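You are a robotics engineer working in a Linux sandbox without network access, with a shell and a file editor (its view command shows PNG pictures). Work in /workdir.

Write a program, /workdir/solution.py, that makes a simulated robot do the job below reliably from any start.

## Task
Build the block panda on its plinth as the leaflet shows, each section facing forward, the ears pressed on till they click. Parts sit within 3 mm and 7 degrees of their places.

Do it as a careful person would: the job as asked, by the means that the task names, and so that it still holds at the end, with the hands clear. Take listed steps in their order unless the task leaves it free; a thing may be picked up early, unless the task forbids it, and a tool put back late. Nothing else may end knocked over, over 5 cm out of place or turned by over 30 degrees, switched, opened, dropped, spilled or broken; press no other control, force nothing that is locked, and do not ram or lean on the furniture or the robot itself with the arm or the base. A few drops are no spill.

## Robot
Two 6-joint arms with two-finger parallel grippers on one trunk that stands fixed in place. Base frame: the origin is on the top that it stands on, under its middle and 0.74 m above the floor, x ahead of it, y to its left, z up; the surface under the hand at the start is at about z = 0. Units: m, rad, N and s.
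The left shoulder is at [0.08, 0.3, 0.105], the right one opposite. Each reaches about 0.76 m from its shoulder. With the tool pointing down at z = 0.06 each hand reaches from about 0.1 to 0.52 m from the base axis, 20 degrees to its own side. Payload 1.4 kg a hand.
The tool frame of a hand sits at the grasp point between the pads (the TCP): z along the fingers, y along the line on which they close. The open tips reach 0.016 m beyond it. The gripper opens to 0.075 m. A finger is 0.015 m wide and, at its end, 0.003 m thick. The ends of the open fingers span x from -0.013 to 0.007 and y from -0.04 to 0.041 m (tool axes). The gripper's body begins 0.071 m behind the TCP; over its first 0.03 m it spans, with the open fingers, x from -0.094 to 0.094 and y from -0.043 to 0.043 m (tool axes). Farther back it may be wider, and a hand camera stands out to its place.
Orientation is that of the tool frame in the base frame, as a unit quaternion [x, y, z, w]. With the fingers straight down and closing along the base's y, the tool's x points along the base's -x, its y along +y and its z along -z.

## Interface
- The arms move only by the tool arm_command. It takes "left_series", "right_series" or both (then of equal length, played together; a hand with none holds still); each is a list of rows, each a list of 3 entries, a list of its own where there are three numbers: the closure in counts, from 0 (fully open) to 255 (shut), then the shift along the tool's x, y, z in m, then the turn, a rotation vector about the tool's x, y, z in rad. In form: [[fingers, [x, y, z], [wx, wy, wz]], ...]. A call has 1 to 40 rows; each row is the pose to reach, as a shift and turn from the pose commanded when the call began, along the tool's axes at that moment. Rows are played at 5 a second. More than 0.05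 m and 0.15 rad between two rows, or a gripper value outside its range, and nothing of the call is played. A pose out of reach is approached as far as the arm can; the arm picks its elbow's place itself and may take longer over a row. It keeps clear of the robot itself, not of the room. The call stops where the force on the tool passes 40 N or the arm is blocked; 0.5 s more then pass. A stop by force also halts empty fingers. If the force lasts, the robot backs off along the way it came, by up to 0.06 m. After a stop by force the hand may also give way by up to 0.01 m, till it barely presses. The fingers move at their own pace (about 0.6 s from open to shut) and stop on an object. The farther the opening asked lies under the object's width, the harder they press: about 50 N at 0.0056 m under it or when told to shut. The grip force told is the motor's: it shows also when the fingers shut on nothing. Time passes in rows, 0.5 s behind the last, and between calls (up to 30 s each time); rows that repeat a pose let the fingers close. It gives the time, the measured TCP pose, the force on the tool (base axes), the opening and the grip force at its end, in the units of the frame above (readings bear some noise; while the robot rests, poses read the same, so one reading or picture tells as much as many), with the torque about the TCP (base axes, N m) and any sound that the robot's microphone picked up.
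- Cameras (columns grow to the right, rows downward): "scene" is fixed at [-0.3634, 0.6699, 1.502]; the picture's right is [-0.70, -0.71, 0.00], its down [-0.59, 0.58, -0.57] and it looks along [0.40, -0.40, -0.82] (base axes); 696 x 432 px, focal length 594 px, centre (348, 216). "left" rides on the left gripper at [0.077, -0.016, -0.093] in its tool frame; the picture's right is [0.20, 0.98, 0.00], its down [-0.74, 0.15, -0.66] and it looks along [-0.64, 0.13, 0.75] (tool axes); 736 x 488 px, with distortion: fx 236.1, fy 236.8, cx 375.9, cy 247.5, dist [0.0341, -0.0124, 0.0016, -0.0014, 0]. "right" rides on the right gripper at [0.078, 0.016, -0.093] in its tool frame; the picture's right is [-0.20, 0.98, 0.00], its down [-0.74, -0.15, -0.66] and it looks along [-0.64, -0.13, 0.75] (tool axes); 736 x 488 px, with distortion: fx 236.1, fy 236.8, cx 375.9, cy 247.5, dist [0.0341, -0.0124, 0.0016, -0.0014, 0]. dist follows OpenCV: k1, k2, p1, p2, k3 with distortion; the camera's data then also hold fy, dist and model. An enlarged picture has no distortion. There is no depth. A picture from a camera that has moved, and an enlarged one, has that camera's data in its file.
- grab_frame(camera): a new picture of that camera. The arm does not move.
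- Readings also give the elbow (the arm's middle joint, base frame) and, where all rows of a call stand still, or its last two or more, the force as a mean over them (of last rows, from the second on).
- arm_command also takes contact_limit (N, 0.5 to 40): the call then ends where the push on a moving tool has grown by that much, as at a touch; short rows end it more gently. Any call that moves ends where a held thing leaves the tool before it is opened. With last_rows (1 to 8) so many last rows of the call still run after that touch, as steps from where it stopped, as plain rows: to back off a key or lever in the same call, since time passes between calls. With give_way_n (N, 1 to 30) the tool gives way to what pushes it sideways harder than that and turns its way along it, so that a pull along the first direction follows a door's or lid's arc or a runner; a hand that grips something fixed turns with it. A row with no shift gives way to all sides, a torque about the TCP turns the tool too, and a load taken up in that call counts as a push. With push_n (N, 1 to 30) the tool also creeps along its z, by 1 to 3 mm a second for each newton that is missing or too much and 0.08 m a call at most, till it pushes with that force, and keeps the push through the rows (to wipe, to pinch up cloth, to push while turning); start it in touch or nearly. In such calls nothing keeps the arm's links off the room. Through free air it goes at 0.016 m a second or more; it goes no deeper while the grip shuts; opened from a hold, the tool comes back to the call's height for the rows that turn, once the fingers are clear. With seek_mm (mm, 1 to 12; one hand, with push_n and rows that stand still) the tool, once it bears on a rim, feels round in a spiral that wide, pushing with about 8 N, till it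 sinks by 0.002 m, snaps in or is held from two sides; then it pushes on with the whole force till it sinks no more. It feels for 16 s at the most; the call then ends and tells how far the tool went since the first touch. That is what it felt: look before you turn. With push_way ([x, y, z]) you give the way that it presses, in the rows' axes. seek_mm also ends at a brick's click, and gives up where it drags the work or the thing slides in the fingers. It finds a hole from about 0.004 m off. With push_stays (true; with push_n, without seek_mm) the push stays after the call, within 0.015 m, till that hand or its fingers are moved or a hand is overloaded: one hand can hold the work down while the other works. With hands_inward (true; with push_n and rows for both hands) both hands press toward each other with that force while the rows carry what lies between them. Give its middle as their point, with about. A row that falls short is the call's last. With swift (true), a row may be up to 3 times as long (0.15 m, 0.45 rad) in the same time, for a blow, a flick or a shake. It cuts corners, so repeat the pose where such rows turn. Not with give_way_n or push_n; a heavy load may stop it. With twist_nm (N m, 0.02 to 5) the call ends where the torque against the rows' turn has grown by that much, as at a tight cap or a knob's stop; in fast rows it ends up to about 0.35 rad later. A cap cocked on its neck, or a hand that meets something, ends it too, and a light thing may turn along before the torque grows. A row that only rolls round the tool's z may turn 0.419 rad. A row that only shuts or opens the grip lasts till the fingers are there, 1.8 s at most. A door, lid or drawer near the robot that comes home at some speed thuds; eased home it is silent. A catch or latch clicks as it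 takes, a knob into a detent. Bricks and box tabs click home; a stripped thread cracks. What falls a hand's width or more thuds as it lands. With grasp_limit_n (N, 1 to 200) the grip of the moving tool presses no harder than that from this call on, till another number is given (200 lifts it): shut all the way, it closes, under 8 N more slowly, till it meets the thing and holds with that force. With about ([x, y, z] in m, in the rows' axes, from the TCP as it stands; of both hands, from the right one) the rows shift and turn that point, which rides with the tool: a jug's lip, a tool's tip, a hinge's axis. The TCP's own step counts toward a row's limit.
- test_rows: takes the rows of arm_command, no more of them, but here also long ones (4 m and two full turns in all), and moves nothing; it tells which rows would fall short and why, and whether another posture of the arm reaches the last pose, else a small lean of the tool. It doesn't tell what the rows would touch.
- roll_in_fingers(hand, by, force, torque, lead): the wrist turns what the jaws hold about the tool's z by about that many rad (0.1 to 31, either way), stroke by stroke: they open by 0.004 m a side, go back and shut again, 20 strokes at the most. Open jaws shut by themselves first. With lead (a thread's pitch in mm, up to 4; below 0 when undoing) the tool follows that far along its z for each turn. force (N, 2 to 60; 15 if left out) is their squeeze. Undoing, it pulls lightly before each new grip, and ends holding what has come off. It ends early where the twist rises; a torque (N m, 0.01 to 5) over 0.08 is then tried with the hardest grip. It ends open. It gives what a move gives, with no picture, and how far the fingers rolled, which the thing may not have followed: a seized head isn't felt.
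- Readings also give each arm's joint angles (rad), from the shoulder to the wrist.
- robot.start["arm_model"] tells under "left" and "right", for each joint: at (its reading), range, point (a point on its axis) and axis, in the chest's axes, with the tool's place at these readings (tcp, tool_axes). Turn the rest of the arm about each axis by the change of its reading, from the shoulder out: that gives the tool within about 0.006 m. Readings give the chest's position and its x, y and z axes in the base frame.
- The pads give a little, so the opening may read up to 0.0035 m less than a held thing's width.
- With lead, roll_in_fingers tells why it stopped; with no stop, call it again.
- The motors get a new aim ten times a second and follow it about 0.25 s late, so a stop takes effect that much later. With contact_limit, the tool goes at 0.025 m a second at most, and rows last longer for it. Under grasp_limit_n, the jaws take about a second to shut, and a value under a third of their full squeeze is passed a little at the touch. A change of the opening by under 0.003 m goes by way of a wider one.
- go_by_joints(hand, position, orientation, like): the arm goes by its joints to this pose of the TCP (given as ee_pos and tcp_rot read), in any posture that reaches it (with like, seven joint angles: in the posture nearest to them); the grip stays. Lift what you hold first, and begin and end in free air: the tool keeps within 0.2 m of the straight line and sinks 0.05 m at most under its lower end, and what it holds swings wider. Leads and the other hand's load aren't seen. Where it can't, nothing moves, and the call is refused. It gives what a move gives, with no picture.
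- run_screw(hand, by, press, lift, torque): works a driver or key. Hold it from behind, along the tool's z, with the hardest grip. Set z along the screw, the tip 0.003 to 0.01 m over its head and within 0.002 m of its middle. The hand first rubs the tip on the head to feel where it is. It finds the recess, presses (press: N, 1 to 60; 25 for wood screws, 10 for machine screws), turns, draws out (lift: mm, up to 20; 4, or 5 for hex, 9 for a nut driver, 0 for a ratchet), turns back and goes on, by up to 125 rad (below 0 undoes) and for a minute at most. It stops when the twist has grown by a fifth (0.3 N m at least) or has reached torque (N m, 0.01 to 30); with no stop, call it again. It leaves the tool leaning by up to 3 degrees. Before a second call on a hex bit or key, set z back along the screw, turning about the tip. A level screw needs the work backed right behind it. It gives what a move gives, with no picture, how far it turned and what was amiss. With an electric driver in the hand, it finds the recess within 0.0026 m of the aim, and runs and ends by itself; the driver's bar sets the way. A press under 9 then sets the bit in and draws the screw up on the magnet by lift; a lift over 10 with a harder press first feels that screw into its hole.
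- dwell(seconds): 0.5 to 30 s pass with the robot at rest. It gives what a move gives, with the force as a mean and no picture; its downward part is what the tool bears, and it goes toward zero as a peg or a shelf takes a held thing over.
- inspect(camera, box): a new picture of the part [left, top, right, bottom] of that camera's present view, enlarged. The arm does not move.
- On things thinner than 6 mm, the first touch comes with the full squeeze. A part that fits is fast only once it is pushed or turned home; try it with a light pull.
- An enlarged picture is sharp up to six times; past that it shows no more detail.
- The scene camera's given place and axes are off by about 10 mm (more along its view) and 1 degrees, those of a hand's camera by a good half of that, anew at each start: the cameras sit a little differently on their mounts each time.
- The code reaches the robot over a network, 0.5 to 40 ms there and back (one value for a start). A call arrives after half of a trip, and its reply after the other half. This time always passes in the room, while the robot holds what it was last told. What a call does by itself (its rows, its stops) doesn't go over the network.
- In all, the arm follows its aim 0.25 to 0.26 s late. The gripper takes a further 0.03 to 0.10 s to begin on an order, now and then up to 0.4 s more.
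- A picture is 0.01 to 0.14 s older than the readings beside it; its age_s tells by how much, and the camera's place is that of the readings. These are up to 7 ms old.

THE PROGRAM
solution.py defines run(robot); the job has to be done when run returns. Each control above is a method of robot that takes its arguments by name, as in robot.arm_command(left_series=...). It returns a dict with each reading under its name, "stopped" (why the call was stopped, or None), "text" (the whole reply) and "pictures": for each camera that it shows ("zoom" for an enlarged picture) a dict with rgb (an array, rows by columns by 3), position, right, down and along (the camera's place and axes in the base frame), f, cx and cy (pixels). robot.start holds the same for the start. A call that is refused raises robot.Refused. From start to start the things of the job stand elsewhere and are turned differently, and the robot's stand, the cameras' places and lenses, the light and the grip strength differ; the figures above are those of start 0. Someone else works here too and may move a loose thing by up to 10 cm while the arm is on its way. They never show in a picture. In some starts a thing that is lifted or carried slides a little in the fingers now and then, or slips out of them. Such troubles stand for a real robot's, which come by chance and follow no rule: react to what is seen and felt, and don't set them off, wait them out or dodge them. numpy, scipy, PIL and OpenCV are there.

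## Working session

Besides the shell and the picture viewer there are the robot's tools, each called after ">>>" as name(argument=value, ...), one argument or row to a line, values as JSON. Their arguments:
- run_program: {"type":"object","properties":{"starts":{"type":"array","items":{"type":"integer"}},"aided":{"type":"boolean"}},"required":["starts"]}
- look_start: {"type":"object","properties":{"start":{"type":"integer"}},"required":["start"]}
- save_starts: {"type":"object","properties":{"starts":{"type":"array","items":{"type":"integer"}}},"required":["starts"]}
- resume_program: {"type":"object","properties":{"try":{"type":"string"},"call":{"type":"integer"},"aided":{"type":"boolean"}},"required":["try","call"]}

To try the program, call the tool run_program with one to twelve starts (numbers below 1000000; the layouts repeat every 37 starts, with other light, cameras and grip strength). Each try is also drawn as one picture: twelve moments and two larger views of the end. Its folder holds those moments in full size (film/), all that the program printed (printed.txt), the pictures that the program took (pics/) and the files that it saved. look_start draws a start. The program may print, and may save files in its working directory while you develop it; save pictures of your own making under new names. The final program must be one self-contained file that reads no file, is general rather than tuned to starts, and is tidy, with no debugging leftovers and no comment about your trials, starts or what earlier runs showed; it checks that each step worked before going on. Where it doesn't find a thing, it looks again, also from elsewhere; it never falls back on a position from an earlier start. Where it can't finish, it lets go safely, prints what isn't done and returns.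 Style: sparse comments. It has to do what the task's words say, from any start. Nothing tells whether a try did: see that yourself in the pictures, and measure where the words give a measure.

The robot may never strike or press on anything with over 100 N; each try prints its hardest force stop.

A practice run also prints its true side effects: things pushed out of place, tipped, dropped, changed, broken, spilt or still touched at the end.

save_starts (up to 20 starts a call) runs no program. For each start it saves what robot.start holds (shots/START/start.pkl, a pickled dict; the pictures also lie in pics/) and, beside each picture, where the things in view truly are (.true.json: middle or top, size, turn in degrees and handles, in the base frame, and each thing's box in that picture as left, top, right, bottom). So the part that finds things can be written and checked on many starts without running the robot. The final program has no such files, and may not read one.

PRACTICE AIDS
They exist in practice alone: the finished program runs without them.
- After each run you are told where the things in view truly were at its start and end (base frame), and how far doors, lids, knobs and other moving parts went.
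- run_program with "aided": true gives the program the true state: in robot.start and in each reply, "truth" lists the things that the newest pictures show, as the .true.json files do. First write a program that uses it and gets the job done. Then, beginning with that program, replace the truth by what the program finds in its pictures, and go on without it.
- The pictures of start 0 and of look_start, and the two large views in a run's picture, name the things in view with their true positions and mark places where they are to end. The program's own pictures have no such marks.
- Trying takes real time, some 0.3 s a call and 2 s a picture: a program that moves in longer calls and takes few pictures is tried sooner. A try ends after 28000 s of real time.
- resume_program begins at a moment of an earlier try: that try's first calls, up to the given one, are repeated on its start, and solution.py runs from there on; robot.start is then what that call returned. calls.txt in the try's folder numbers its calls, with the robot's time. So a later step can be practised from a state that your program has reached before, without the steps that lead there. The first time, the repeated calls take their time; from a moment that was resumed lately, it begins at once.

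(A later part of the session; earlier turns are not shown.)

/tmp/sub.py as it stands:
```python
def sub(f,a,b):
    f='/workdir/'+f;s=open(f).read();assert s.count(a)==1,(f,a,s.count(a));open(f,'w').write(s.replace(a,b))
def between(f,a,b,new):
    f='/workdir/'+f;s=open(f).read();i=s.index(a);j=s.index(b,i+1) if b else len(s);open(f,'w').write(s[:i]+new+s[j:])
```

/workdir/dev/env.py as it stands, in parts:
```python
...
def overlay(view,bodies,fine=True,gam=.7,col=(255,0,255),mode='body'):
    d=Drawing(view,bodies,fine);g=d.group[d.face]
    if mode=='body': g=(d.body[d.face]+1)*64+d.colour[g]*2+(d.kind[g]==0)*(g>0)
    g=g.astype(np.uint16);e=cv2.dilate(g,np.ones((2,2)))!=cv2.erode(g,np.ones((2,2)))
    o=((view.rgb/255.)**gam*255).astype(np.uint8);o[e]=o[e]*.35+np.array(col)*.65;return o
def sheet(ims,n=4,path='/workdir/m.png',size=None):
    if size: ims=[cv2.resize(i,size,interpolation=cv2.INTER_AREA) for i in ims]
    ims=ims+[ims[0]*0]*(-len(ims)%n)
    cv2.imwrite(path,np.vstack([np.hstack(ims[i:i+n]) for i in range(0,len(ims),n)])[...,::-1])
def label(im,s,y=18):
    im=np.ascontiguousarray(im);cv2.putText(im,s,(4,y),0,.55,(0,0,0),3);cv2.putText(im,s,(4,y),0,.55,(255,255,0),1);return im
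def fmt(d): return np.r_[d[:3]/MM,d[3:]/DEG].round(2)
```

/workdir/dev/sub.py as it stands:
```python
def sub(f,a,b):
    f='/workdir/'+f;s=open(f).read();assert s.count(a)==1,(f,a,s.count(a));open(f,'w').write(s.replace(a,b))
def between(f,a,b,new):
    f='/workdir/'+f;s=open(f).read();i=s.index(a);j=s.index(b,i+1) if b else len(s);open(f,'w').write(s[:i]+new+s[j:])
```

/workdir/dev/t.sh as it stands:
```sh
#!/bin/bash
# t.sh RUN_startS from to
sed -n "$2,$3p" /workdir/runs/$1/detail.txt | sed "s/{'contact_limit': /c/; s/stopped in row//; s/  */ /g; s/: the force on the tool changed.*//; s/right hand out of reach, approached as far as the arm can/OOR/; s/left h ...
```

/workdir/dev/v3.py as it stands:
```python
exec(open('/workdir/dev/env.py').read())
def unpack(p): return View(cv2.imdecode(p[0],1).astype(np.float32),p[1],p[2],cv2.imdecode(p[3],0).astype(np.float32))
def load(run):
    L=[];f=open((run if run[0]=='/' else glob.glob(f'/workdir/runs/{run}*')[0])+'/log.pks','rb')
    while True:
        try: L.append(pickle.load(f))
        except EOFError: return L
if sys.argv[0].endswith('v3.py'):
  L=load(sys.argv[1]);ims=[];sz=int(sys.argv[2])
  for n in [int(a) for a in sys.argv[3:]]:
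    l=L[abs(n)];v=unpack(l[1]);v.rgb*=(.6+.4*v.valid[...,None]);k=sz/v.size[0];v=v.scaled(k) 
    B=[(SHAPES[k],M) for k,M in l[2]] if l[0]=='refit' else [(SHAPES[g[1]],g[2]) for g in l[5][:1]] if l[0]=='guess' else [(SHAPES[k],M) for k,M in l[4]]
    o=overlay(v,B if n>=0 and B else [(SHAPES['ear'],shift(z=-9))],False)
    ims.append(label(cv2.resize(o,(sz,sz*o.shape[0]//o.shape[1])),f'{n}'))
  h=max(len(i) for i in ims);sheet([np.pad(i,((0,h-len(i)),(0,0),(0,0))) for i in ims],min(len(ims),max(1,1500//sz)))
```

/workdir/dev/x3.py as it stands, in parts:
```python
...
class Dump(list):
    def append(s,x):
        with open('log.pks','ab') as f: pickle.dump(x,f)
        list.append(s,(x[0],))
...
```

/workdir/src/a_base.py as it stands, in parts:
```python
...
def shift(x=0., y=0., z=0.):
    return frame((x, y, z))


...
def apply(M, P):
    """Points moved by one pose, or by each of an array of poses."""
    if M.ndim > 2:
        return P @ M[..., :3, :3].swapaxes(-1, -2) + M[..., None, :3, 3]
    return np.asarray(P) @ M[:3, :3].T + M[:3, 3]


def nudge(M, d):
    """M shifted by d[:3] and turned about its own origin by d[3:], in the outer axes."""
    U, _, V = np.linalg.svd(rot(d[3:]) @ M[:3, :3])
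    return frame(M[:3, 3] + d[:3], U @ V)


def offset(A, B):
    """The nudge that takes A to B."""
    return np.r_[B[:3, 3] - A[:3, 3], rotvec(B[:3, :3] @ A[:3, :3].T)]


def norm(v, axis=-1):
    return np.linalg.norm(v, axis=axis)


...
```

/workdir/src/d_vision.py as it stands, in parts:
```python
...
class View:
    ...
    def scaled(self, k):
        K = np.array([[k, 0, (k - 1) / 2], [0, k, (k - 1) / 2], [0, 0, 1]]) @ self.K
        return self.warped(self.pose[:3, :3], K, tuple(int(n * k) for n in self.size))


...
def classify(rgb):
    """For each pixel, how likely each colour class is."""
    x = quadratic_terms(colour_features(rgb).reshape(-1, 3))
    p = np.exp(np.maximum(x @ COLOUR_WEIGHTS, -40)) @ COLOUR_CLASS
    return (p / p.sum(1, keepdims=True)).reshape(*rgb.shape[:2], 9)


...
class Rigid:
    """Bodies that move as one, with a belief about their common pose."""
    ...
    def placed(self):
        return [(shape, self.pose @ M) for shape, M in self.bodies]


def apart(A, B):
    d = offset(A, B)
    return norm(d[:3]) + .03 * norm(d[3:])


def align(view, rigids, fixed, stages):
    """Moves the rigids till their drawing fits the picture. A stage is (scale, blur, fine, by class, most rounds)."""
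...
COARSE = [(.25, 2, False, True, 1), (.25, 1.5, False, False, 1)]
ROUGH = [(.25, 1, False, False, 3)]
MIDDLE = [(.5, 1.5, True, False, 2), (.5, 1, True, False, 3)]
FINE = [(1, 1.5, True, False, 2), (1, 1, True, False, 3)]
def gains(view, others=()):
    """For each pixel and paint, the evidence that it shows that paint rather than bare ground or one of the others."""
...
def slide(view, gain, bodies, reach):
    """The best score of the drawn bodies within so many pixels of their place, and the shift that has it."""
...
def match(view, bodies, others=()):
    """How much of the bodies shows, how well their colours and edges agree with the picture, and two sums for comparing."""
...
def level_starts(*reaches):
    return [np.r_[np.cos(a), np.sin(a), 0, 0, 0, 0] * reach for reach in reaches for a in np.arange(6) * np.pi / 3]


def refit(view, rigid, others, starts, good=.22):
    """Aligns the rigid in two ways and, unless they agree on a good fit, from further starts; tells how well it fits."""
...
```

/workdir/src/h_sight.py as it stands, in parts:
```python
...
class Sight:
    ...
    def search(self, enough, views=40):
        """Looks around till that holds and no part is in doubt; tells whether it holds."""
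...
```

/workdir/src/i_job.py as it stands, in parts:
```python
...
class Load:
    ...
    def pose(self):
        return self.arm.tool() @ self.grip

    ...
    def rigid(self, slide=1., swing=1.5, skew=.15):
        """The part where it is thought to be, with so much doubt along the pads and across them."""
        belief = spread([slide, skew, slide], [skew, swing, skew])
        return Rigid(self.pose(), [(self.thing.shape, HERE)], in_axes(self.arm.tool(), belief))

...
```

```bash
cd /workdir; cat > dev/t17.py <<'E'
exec(open('/workdir/dev/v3.py').read())
import re
for r in sys.argv[1:]:
    L=load(r);lines=open(f'/workdir/runs/{r}/detail.txt').read().split('\n');anchor=None;fits=[];out=[]
    for i,s in enumerate(lines):
        m=re.match(r'\s+refit (\d+) \S+ (\w+)',s)
        if m: fits=[] if m[2]=='plinth' else fits+[int(m[1])]
        if s.startswith(' grip'): anchor='new'
        if s.startswith('STATE'):
            if out and max(o[0] for o in out)>1.5: print(r[4:],kind,ln,' '.join('%.1f/%.0f/%.2f'%o for o in out[:9]),flush=True)
            anchor=None;out=[]
        if s.startswith(' see') and anchor is not None and fits:
            gap=[float(g[1]) for l in lines[max(0,i-8):i] if (g:=re.search(r'gap ([\d.]+)',l))][-1]
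            last=L[fits[0]];v=unpack(last[1])
            if isinstance(anchor,str): anchor=inv(v.pose)@last[4];g0=gap;kind=last[2][0][0];ln=fits[0]
            if gap>g0+3: continue
            others=[(SHAPES[k],M) for k,M in last[2][1:]];A=v.pose@anchor;S=SHAPES[kind]
            a=match(v,[(S,A)],others);b,M=min(((match(v,[(S,L[f][5])],others),L[f][5]) for f in fits),key=lambda x:x[0].misfit)
            out.append((norm(apply(M,S.corners)-apply(A,S.corners)).max()/MM,a.misfit-b.misfit,a.seen))
E
(python dev/t17.py 021_start15 021_start14 021_start3 020_start5 > /tmp/a.txt 2>&1 &  python dev/t17.py 021_start6 021_start10 021_start17 020_start8 > /tmp/b.txt 2>&1; wait); cat /tmp/a.txt /tmp/b.txt | head -40
```

```text
start15 arm 87 0.4/513/0.78 2.4/-419/0.47 2.5/-249/0.52 4.2/-756/0.44 6.2/-1817/0.56 9.1/-2748/0.66 12.0/-3847/0.70 14.6/-4310/0.73 14.3/-3755/0.65
start15 arm 131 0.5/727/0.98 0.8/608/0.81 0.6/512/0.62 0.7/470/0.63 0.6/438/0.71 1.0/-171/0.56 0.7/410/0.72 2.1/-1918/0.61 0.3/487/0.91
start14 arm 115 0.2/803/0.97 0.4/837/0.98 0.5/1014/0.98 1.9/481/0.98
start14 arm 128 0.3/944/0.98 0.3/907/0.98 2.2/-30/0.98
start14 leg 161 5.0/6031/0.99 5.2/5847/0.97 5.1/7306/0.96
start14 foot 173 1.8/3429/0.97 1.9/2882/0.96 1.8/2353/0.95
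start14 shoulder 196 5.8/14337/1.02 5.8/14889/1.01 5.8/13531/1.01 5.4/13153/1.01
start14 ear 288 0.6/479/0.98 1.1/379/0.98 2.1/82/0.98
start3 arm 115 0.3/284/0.97 0.7/180/0.97 2.6/-3/0.97
start3 arm 153 1.1/618/0.97 1.5/477/0.66 2.1/93/0.71 1.7/300/0.65 1.3/469/0.68 0.7/644/0.50
start5 belly 117 4.8/4865/1.00 7.7/10884/0.98 7.9/10547/0.98 8.0/9975/0.98
start5 arm 173 5.5/3828/0.97 9.8/8585/0.90 10.2/9214/0.89 10.4/9330/0.89 9.2/9440/0.89
start5 leg 188 0.4/308/0.99 3.5/6295/0.99 4.0/9501/0.97
start5 leg 199 2.4/4528/0.97 3.3/3719/0.96 3.3/6072/0.95
start6 arm 98 0.3/1131/0.97 0.7/1479/0.97 1.8/1266/0.98
start6 arm 110 0.4/1048/0.98 0.3/843/0.98 1.6/-3/0.98
start6 eyes 281 5.3/23542/1.02 5.3/24938/0.99 5.3/23802/0.99 5.2/22684/1.00
start6 head 295 5.0/19268/1.02 5.1/21775/0.99 5.0/16858/0.99
start10 hip 105 8.9/13350/1.00 8.9/12669/0.98 9.0/13175/0.98
start10 belly 117 0.3/390/0.99 0.3/225/1.00 5.1/11565/0.99
start10 arm 129 0.4/1322/0.98 0.5/1709/0.98 1.5/913/0.98
start10 arm 141 1.7/1067/0.97 2.1/1501/0.67 1.6/1297/0.49
start10 leg 168 1.8/5592/0.98 1.7/4248/0.98 1.7/6375/0.98
start10 foot 179 0.7/1015/0.97 1.2/747/0.97 1.3/819/0.97 1.6/804/0.97
start10 head 283 9.5/13843/1.01 9.5/13579/0.98 9.4/11582/0.98
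start8 arm 86 5.3/8079/0.97 6.1/7849/0.93 6.2/8236/0.93 5.6/8657/0.93
start8 foot 145 2.1/3212/0.96 1.8/3092/0.95 2.0/2993/0.95 1.7/2748/0.95
start8 foot 158 0.2/644/0.97 2.2/1087/0.97 3.1/4032/0.73
start8 shoulder 169 2.7/14938/1.03 2.9/12098/1.02 3.1/10705/1.02 2.9/13833/1.02
start8 ear 234 2.6/3439/0.85 3.6/3125/0.84
```

```bash
cd /workdir; dev/t.sh 021_start14 322 331 130; echo ...; dev/t.sh 021_start17 160 186 130; echo ...;  dev/t.sh 021_start17 715 745 130
```

```text
STATE call 210 built 6 t 326 385
PLAN 1.7s ('leg', 'left', False, 0, 56, 'tilt', 12, 12)
 play r 22 err [-2.6 1.4 2.3 -0.2 -0. -0.2] F [ 2. -2. 3.] gap 41.4 
travel 4.4s right [ 0.31 -0.58 0.26] [-2.6 1.4 2.3 -0.2 -0. -0.2]
 play l 24 err [ 0.2 0.5 1. 0.1 -0.2 -0. ] F [-2. 1. 1.] gap 65.5 
travel 8.5s left [0.38 0.14 0.07] [ 0.2 0.5 1. 0.1 -0.2 -0. ]
 refit 147 1.4s leg [1.04 0. 0.22] [ 4.1 -6. -1. -0.3 -3.6 -1.6]
FORGET leg [0.3821 0.1368 0.0178]
TROUBLE the leg is not where it was
 play l 6 err [ 0.5 0.4 -1.1 0.1 0.1 0.2] F [-2. 0. -3.] gap 75.0 
...
travel 6.9s right [ 0.34 -0.03 0.1 ] [ 0. 1.7 0.5 0.3 -0.1 0.1]
 refit 76 3.9s plinth [0.87 0.98 0.16] [-0.2 2.7 -4.2 -1. -0.6 0.6]
 refit 77 0.6s belly [1. 0.99 0.35] [ 0. -0.1 0.1 0.1 -0. 0. ]
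 see 6.9s belly [-1.6 -0.3 28.9 0.6 -1.4 -0.2] own [ 0.3 0. -0.2 -0.2]
 play r 3 c20} err [-0.5 -0.8 0.8 0.2 0.2 -0.1] F [2. 2. 1.] gap 47.7 
 refit 78 2.0s plinth [0.86 0.99 0.16] [-1.1 2. -0.7 0.1 0.1 0.1]
 refit 79 0.6s belly [1. 0.99 0.36] [-0. -0.1 0.1 -0. 0. -0. ]
 see 4.5s belly [-2.5 -0.7 15. 0.1 -0. -0.5] own [ 0.2 -0.4 -0.2 0.1]
 play r 2 c20} err [-0.2 0.4 -0.3 -0.4 0. -0. ] F [ 0. -0. -1.] gap 47.7 
 refit 80 2.0s plinth [0.86 0.99 0.16] [-0. 1. -1.4 0. -0.5 -0.1]
 refit 81 0.5s belly [1. 0.99 0.35] [-0. -0. 0. 0. 0. 0.]
 see 4.2s belly [-1.3 -0.4 14.4 0.5 0.4 0.7] own [-0.2 0.2 -0. -0.5]
 play r 2 c20} err [-1.3 0.5 -0.8 0.3 0. 0.2] F [-0. -2. -1.] gap 47.7 
 play r 2 c20} err [ 0.3 0.7 0.9 -0. -0.2 -0.1] F [ 0. 1. -0.] gap 47.7 
 refit 82 1.7s plinth [0.86 0.99 0.17] [-0.5 0.3 -0.3 0. -0.1 -0.1]
 refit 83 0.6s belly [1. 0.99 0.36] [-0. -0. 0. -0. 0. 0.]
 see 3.9s belly [ 0.5 -0.8 14.8 -0. 0.1 -0.1] own [-0. -0. -0. -0.4]
 play r 7 c12} err [ 0.3 0.3 5.7 0.2 -0.1 -0.2] F [-3. -3. -1.] gap 47.7 STOP 7 (right hand)
 refit 84 0.5s plinth [0.85 1. 0.19] [ 0.3 0.8 -0.2 0.2 0.1 0. ]
 refit 85 0.5s belly [1. 0.99 0.35] [-0. 0.1 0. 0. 0. 0. ]
 see 3.0s belly [-0.9 -0. 2.8 -0.1 -0.1 -0.5] own [ 0.1 0.4 0.1 -0.1]
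 play r 3 err [-0.6 -0.6 -1.1 -0.1 0.1 -0. ] F [1. 0. 1.] gap 58.5 
 play r 5 err [ 0.6 0.6 -0.6 -0.1 0.1 0. ] F [ 0. -1. -1.] gap 58.5 
 refit 86 1.2s plinth [0.82 0.97 0.1 ] [-0.4 -0.5 2.5 -0.7 -0.2 0. ]
TROUBLE the plinth is not where it was
 play r 9 err [-1.8 -1.8 0. -0.2 -0.2 -0.2] F [-3. 0. -2.] gap 74.7 
travel 2.4s right [ 0.43 -0.03 0.16] [-1.8 -1.8 0. -0.2 -0.2 -0.2]
...
travel 2.6s right [0.2 0.29 0.06] [ 1.2 -1.1 -1.1 -0. -0.1 -0.3]
 refit 275 0.2s ear [1.08 0.92 0.28] [ 2.2 2.5 5.2 -0.5 -0.5 -1.3]
 play r 2 c20} err [ 0.7 1.4 -0.1 0.3 0.2 0.3] F [-1. -5. -1.] gap 33.1 
 play r 5 c12} err [-0.1 -0. 1.1 -0.4 0. -0.1] F [2. 2. 0.] gap 33.1 
 play r 3 err [ 0.3 -0.1 -0.8 0.1 -0.1 -0.1] F [2. 5. 0.] gap 23.2 
 play r 4 err [-2. 0.2 0.2 0.1 -0.2 0.2] F [ 1. 1. -1.] gap 23.2 
 refit 276 0.2s ear [0.95 0.94 0.14] [-0.6 1.8 0.1 6.3 -0.4 -0.1]
 refit 277 0.5s ear [0.95 0.94 0.13] [-0.5 2.1 0.6 8.3 -0.4 -0.2]
 play r 11 c12} err [ 0.6 0. 2.9 -0.1 -0. -0.3] F [0. 0. 1.] gap 23.2 
 play r 3 err [ 0. 0. -0.9 -0.1 0. -0. ] F [-2. -4. -0.] gap 34.2 
 play r 4 err [ 0.5 1.6 -0.8 0.1 -0.1 0. ] F [-2. -5. -1.] gap 34.2 
FORGET ear [0.2049 0.2998 0.0306]
TROUBLE the ear does not lie in the fingers as it should
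 play r 22 err [-0.6 -0.7 -0.6 -0.2 0.2 -0.2] F [2. 2. 3.] gap 75.0 
travel 3.7s right [ 0.44 -0.07 0.19] [-0.6 -0.7 -0.6 -0.2 0.2 -0.2]
 refit 278 2.7s plinth [0.81 0.99 0.29] [-0. -0. -1. -0.1 -0.1 -0.2]
 play r 25 err [-1.9 -3.2 3.6 0.2 0. 0.2] F [2. 3. 2.] gap 75.0 
travel 3.5s right [0.2 0.16 0.17] [-1.9 -3.2 3.6 0.2 0. 0.2]
 guess 281 0.1s [0.21 0.3 ] [('ear', -19416, [1.05, 0.92, 0.47]), ('ear', -25121, [1.06, 0.84, -0.04])]
ADMIT ear [0.203 0.3 0.025] 5704 
STATE call 469 built 15 t 693 824
 reach l True
PLAN 0.6s ('ear', 'left', True, 0, 24, 'tilt', 30, 30)
 play r 27 err [ 2.8 1.4 -2.5 0.3 -0. 0. ] F [ 2. -2. 2.] gap 75.0 
travel 3.8s right [ 0.31 -0.58 0.26] [ 2.8 1.4 -2.5 0.3 -0. 0. ]
 play l 18 err [ 1.3 2.6 1.6 0.1 -0.1 0.3] F [-0. -0. 2.] gap 32.5 
travel 8.0s left [0.2 0.3 0.07] [ 1.3 2.6 1.6 0.1 -0.1 0.3]
FORGET ear [0.2033 0.3002 0.025 ]
TROUBLE a part has been moved
 play l 11 err [-0.6 -1.9 -1.4 0.6 -0.3 -0.1] F [-3. 0. -3.] gap 75.0 
travel 2.5s left [0.28 0.22 0.15] [-0.6 -1.9 -1.4 0.6 -0.3 -0.1]
```

```bash
cd /workdir; python - <<'E'
exec(open('/workdir/dev/v3.py').read())
ims=[]
for r,n in (('021_start17',86),('021_start17',276),('021_start17',-276),('021_start17',283),('021_start6',304),('021_start14',147)):
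    l=load(r)[abs(n)];v=unpack(l[1]);v.rgb*=(.6+.4*v.valid[...,None]);v=v.scaled(500/v.size[0])
    B=[(SHAPES[k],M) for k,M in (l[2] if l[0]=='refit' else l[4])] if l[0]!='guess' else []
    o=overlay(v,B if n>0 and B else [(SHAPES['ear'],shift(z=-9))],False);o=cv2.resize(o,(500,500*o.shape[0]//o.shape[1]));ims.append(label(np.pad(o,((0,500-len(o)),(0,0),(0,0))),f'{r} {n}'))
sheet(ims,3)
E
```

```text
(no output)
```

View /workdir/m.png

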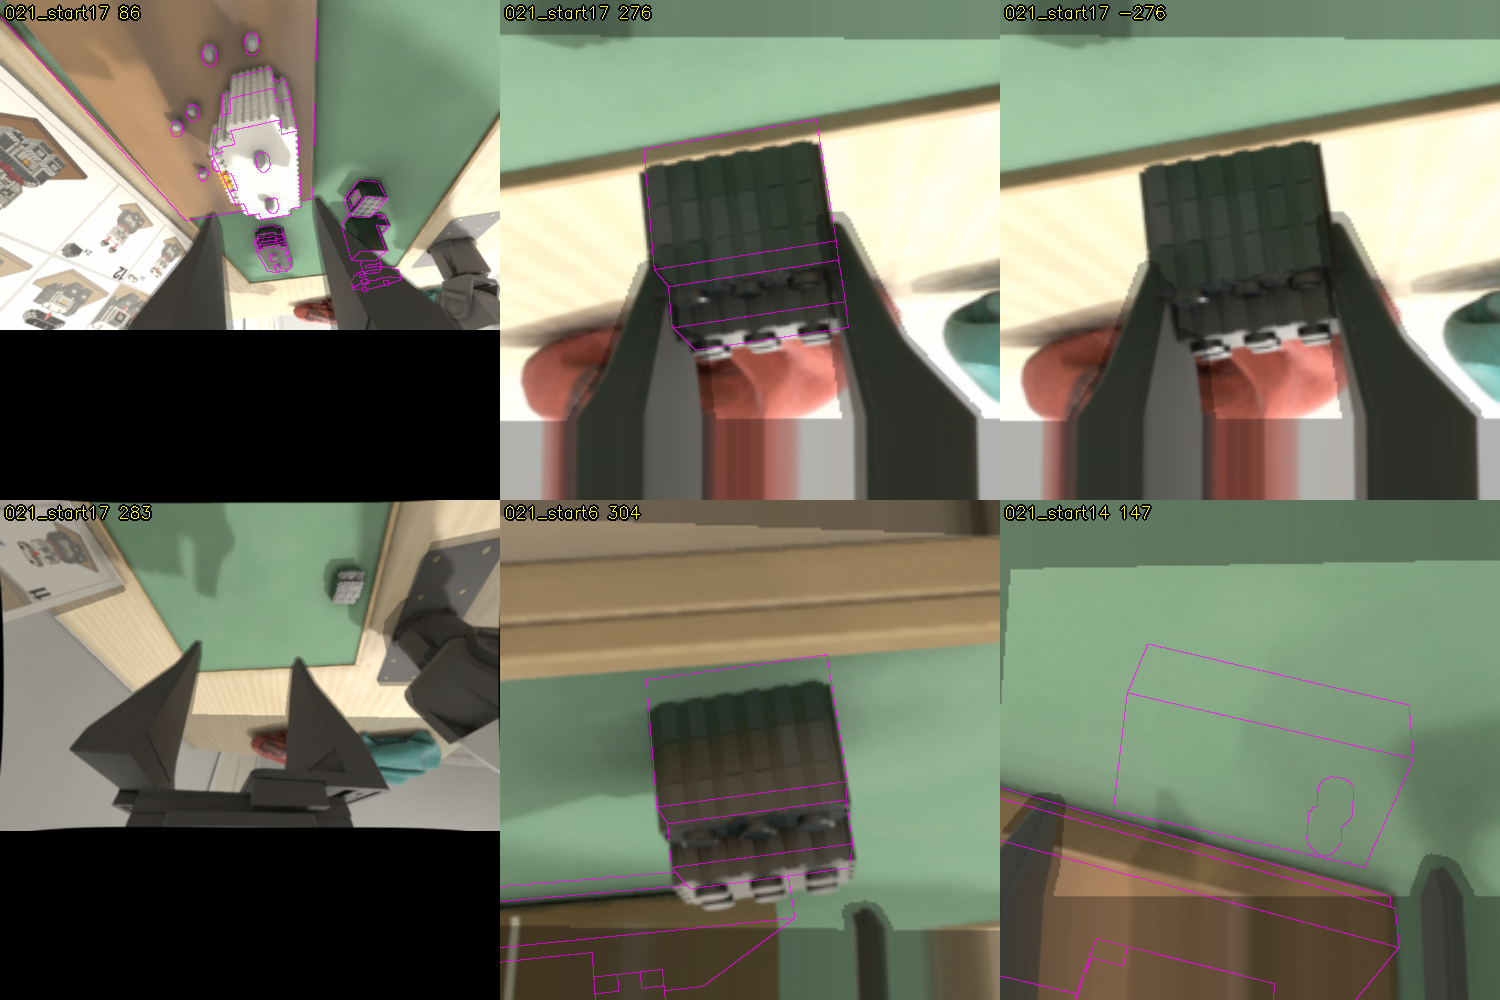

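```bash
cd /workdir; cat > dev/t18.py <<'E'
exec(open('/workdir/dev/v3.py').read())
ims=[]
for r,n in (('021_start17',275),('021_start17',276),('021_start6',304)):
    l=load(r)[n];v=unpack(l[1]);B=[(SHAPES[k],M) for k,M in l[2]];S=B[0][0];others=B[1:]
    print(r,n,'run',np.round(match(v.scaled(.5),[(S,l[5])],others),2),round(match(v,[(S,l[5])],others).misfit))
    for dz in (-4,0,4,8,12):
        out=[]
        for stages in ([],ROUGH,COARSE+ROUGH):
            t=Rigid(l[4],[(S,HERE)],l[6]);t.pose=shift(z=dz*MM)@t.pose;align(v,[t],others,stages+MIDDLE+FINE)
            out.append((fmt(offset(l[4],t.pose))[:3].round().tolist(),round(match(v.scaled(.5),t.placed(),others).edges,2),round(match(v,t.placed(),others).misfit)))
        print(' ',dz,*out)
    ims+=[cv2.resize(overlay(v,[(S,l[4])],False),(370,370)),cv2.resize(np.uint8(255*classify(v.rgb)[...,[WHITE,MAT,BLACK]]),(370,370))]
sheet(ims,4)
E
python dev/t18.py | sed 's/np.float[0-9]*//g'
```

```text
021_start17 275 run [    1.08     0.92     0.28  3983.1  15170.43] 41461
  -4 ([2.0, -1.0, 5.0], (0.1), 46566) ([2.0, 2.0, 5.0], (0.27), 41490) ([2.0, 2.0, 5.0], (0.27), 41494)
  0 ([2.0, 2.0, 5.0], (0.28), 41499) ([2.0, 2.0, 5.0], (0.27), 41485) ([2.0, 2.0, 5.0], (0.27), 41511)
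  4 ([2.0, 2.0, 5.0], (0.27), 41489) ([2.0, 2.0, 5.0], (0.27), 41503) ([2.0, 2.0, 5.0], (0.27), 41476)
  8 ([2.0, 2.0, 5.0], (0.27), 41482) ([2.0, 2.0, 5.0], (0.27), 41491) ([2.0, 2.0, 5.0], (0.27), 41485)
  12 ([2.0, 2.0, 5.0], (0.27), 41573) ([2.0, 2.0, 5.0], (0.27), 41490) ([2.0, 2.0, 5.0], (0.27), 41481)
021_start17 276 run [    0.95     0.94     0.14  3024.79 15773.11] 53512
  -4 ([-1.0, 2.0, 0.0], (0.15), 53460) ([-1.0, 2.0, 0.0], (0.15), 53374) ([-1.0, 2.0, 0.0], (0.15), 53490)
  0 ([-1.0, 2.0, 0.0], (0.15), 53477) ([-1.0, 2.0, 0.0], (0.15), 53389) ([-1.0, 2.0, 0.0], (0.15), 53382)
  4 ([0.0, 5.0, 1.0], (0.11), 51386) ([-1.0, 2.0, 0.0], (0.15), 53452) ([-1.0, 2.0, 0.0], (0.15), 53489)
  8 ([0.0, 5.0, 1.0], (0.11), 51323) ([-1.0, 2.0, 0.0], (0.14), 53382) ([-1.0, 2.0, 0.0], (0.14), 53519)
  12 ([0.0, 5.0, 1.0], (0.11), 51312) ([-1.0, 2.0, 0.0], (0.15), 53460) ([-1.0, 2.0, 0.0], (0.15), 53463)
021_start6 304 run [    1.07     0.81     0.18  2638.45 15243.55] 47311
  -4 ([-1.0, -0.0, 3.0], (0.05), 48887) ([-2.0, -0.0, 7.0], (0.17), 47359) ([-2.0, -0.0, 7.0], (0.17), 47391)
  0 ([-2.0, -0.0, 6.0], (0.18), 47299) ([-2.0, -0.0, 7.0], (0.17), 47379) ([-2.0, -0.0, 7.0], (0.17), 47420)
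  4 ([-2.0, 0.0, 7.0], (0.17), 47362) ([-2.0, -0.0, 7.0], (0.17), 47353) ([-2.0, -0.0, 7.0], (0.17), 47395)
  8 ([2.0, 0.0, 8.0], (0.27), 43331) ([-2.0, -0.0, 7.0], (0.17), 47415) ([-2.0, -0.0, 7.0], (0.17), 47403)
  12 ([2.0, 0.0, 8.0], (0.28), 43322) ([-2.0, -0.0, 7.0], (0.17), 47386) ([-2.0, -0.0, 7.0], (0.17), 47404)
```

View /workdir/m.png

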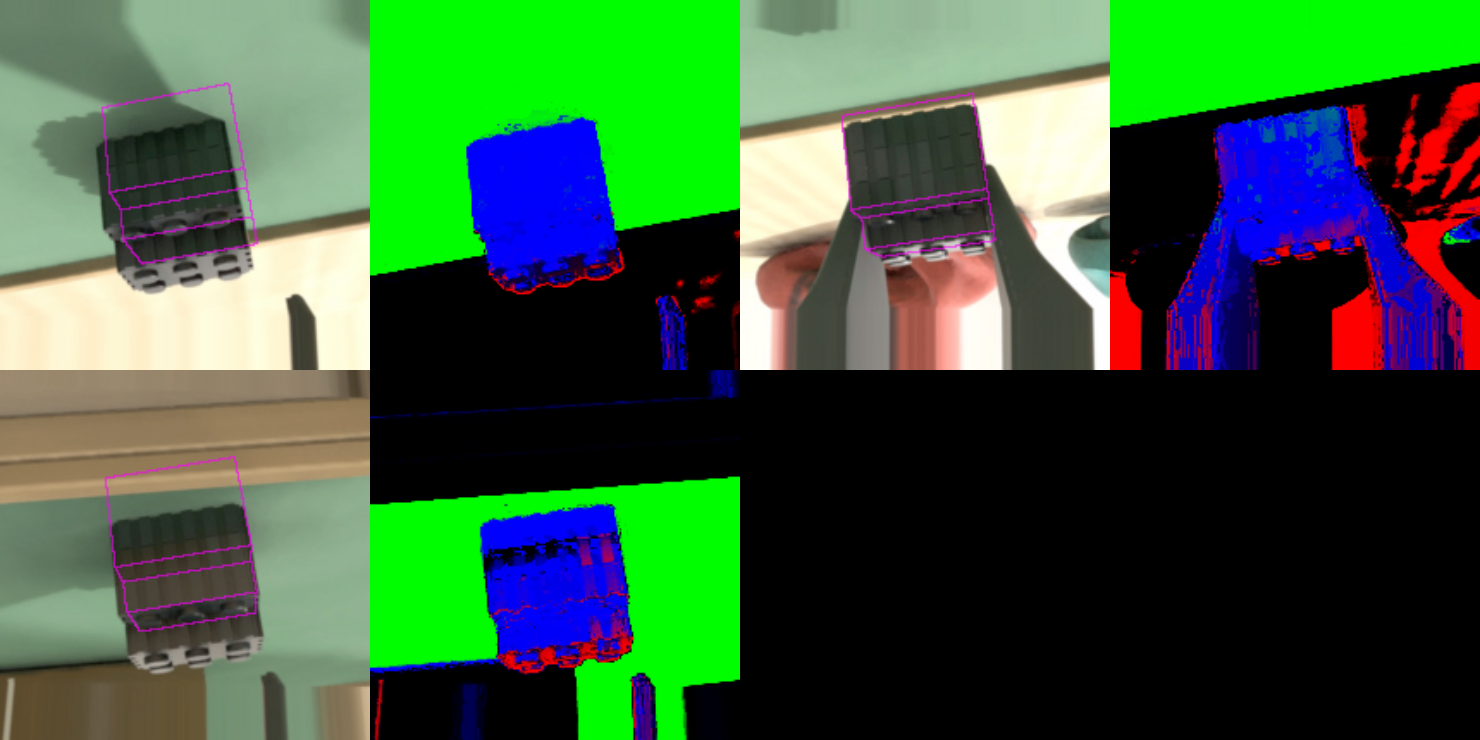

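```bash
cd /workdir; python - <<'E'
exec(open('/workdir/dev/sub.py').read())
between('src/d_vision.py','def refit(',None,'''def refit(view, rigid, others, starts, good=.22):
    """Aligns the rigid in three ways and, unless they agree on a good fit, from further starts; tells how well it fits."""
    def fit_of(trial):
        return match(small, trial.placed(), others)

    def cost(trial):
        way = offset(rigid.pose, trial.pose)
        return match(view, trial.placed(), others).misfit + 60 * np.sqrt(way @ rigid.belief @ way)

    small, fits, reached, still = view.scaled(.5), [], [], np.zeros(6)
    pixel = (rigid.pose[:3, 3] - view.pose[:3, 3]) @ view.pose[:3, 2] / small.K[0, 0]
    by_colour = np.r_[view.pose[:3, :2] @ slide(small, gains(small, others), rigid.placed(), 20)[1] * pixel, 0, 0, 0]
    for n, (d, stages) in enumerate([(still, []), (by_colour, []), (still, COARSE + ROUGH), *[(d, ROUGH) for d in starts]]):
        trial = Rigid(rigid.pose, rigid.bodies, rigid.belief)
        trial.pose = nudge(rigid.pose, d)
        align(view, [trial], others, stages + MIDDLE)
        if all(apart(trial.pose, pose) > 1 * MM for pose in reached):
            reached.append(trial.pose)
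            align(view, [trial], others, FINE)
            fits += [trial] * all(apart(trial.pose, other.pose) > 1.2 * MM for other in fits)
        if n == 2 and len(fits) == 1 and fit_of(fits[0]).edges > good:
            break
    best = min(fits, key=cost) if len(fits) > 1 else fits[0]
    rigid.pose, rigid.seen = best.pose, best.seen
    return fit_of(best)
''')
E
cat > dev/t19.py <<'E'
exec(open('/workdir/dev/v3.py').read())
for r in sys.argv[1:]:
    L=load(r);T=0;N=0
    for n,l in enumerate(L):
        if l[0]!='refit' or l[3]!=1 and n%4: continue
        v=unpack(l[1])
        if l[3]==1 and v.size[0]!=v.size[1]: continue
        B=[(SHAPES[k],M) for k,M in l[2]];own,others=B[:l[3]],B[l[3]:]
        t=Rigid(l[4],[(s,inv(l[5])@M) for s,M in own],l[6]);t0=time.time();m=refit(v,t,others,level_starts(6*MM),.18);T+=time.time()-t0;N+=1
        if apart(t.pose,l[5])>1*MM:
            a=match(v,own,others);b=match(v,t.placed(),others);print(r[4:],n,l[2][0][0],'moved %.1f gain %.0f edges %.2f>%.2f'%(apart(t.pose,l[5])/MM,a.misfit-b.misfit,match(v.scaled(.5),own,others).edges,m.edges),flush=True)
    print(r,N,'mean time %.2f'%(T/N))
E
(python dev/t19.py 021_start15 021_start14 021_start3 > /tmp/a.txt 2>&1 &  python dev/t19.py 021_start6 021_start10 021_start17 > /tmp/b.txt 2>&1; wait); cat /tmp/a.txt /tmp/b.txt | head -50
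```

```text
start15 118 arm moved 2.6 gain 1143 edges 0.08>0.13
start15 123 arm moved 4.7 gain 10480 edges 0.29>0.56
021_start15 62 mean time 0.48
start14 80 hip moved 19.6 gain 20447 edges -0.07>0.39
021_start14 75 mean time 0.47
021_start3 66 mean time 0.43
start6 145 foot moved 1.2 gain 875 edges 0.59>0.62
start6 304 ear moved 5.7 gain 4004 edges 0.18>0.28
021_start6 64 mean time 0.58
021_start10 61 mean time 0.40
start17 276 ear moved 5.8 gain 2064 edges 0.14>0.11
start17 277 ear moved 7.0 gain 2248 edges 0.13>0.11
021_start17 71 mean time 0.76
```

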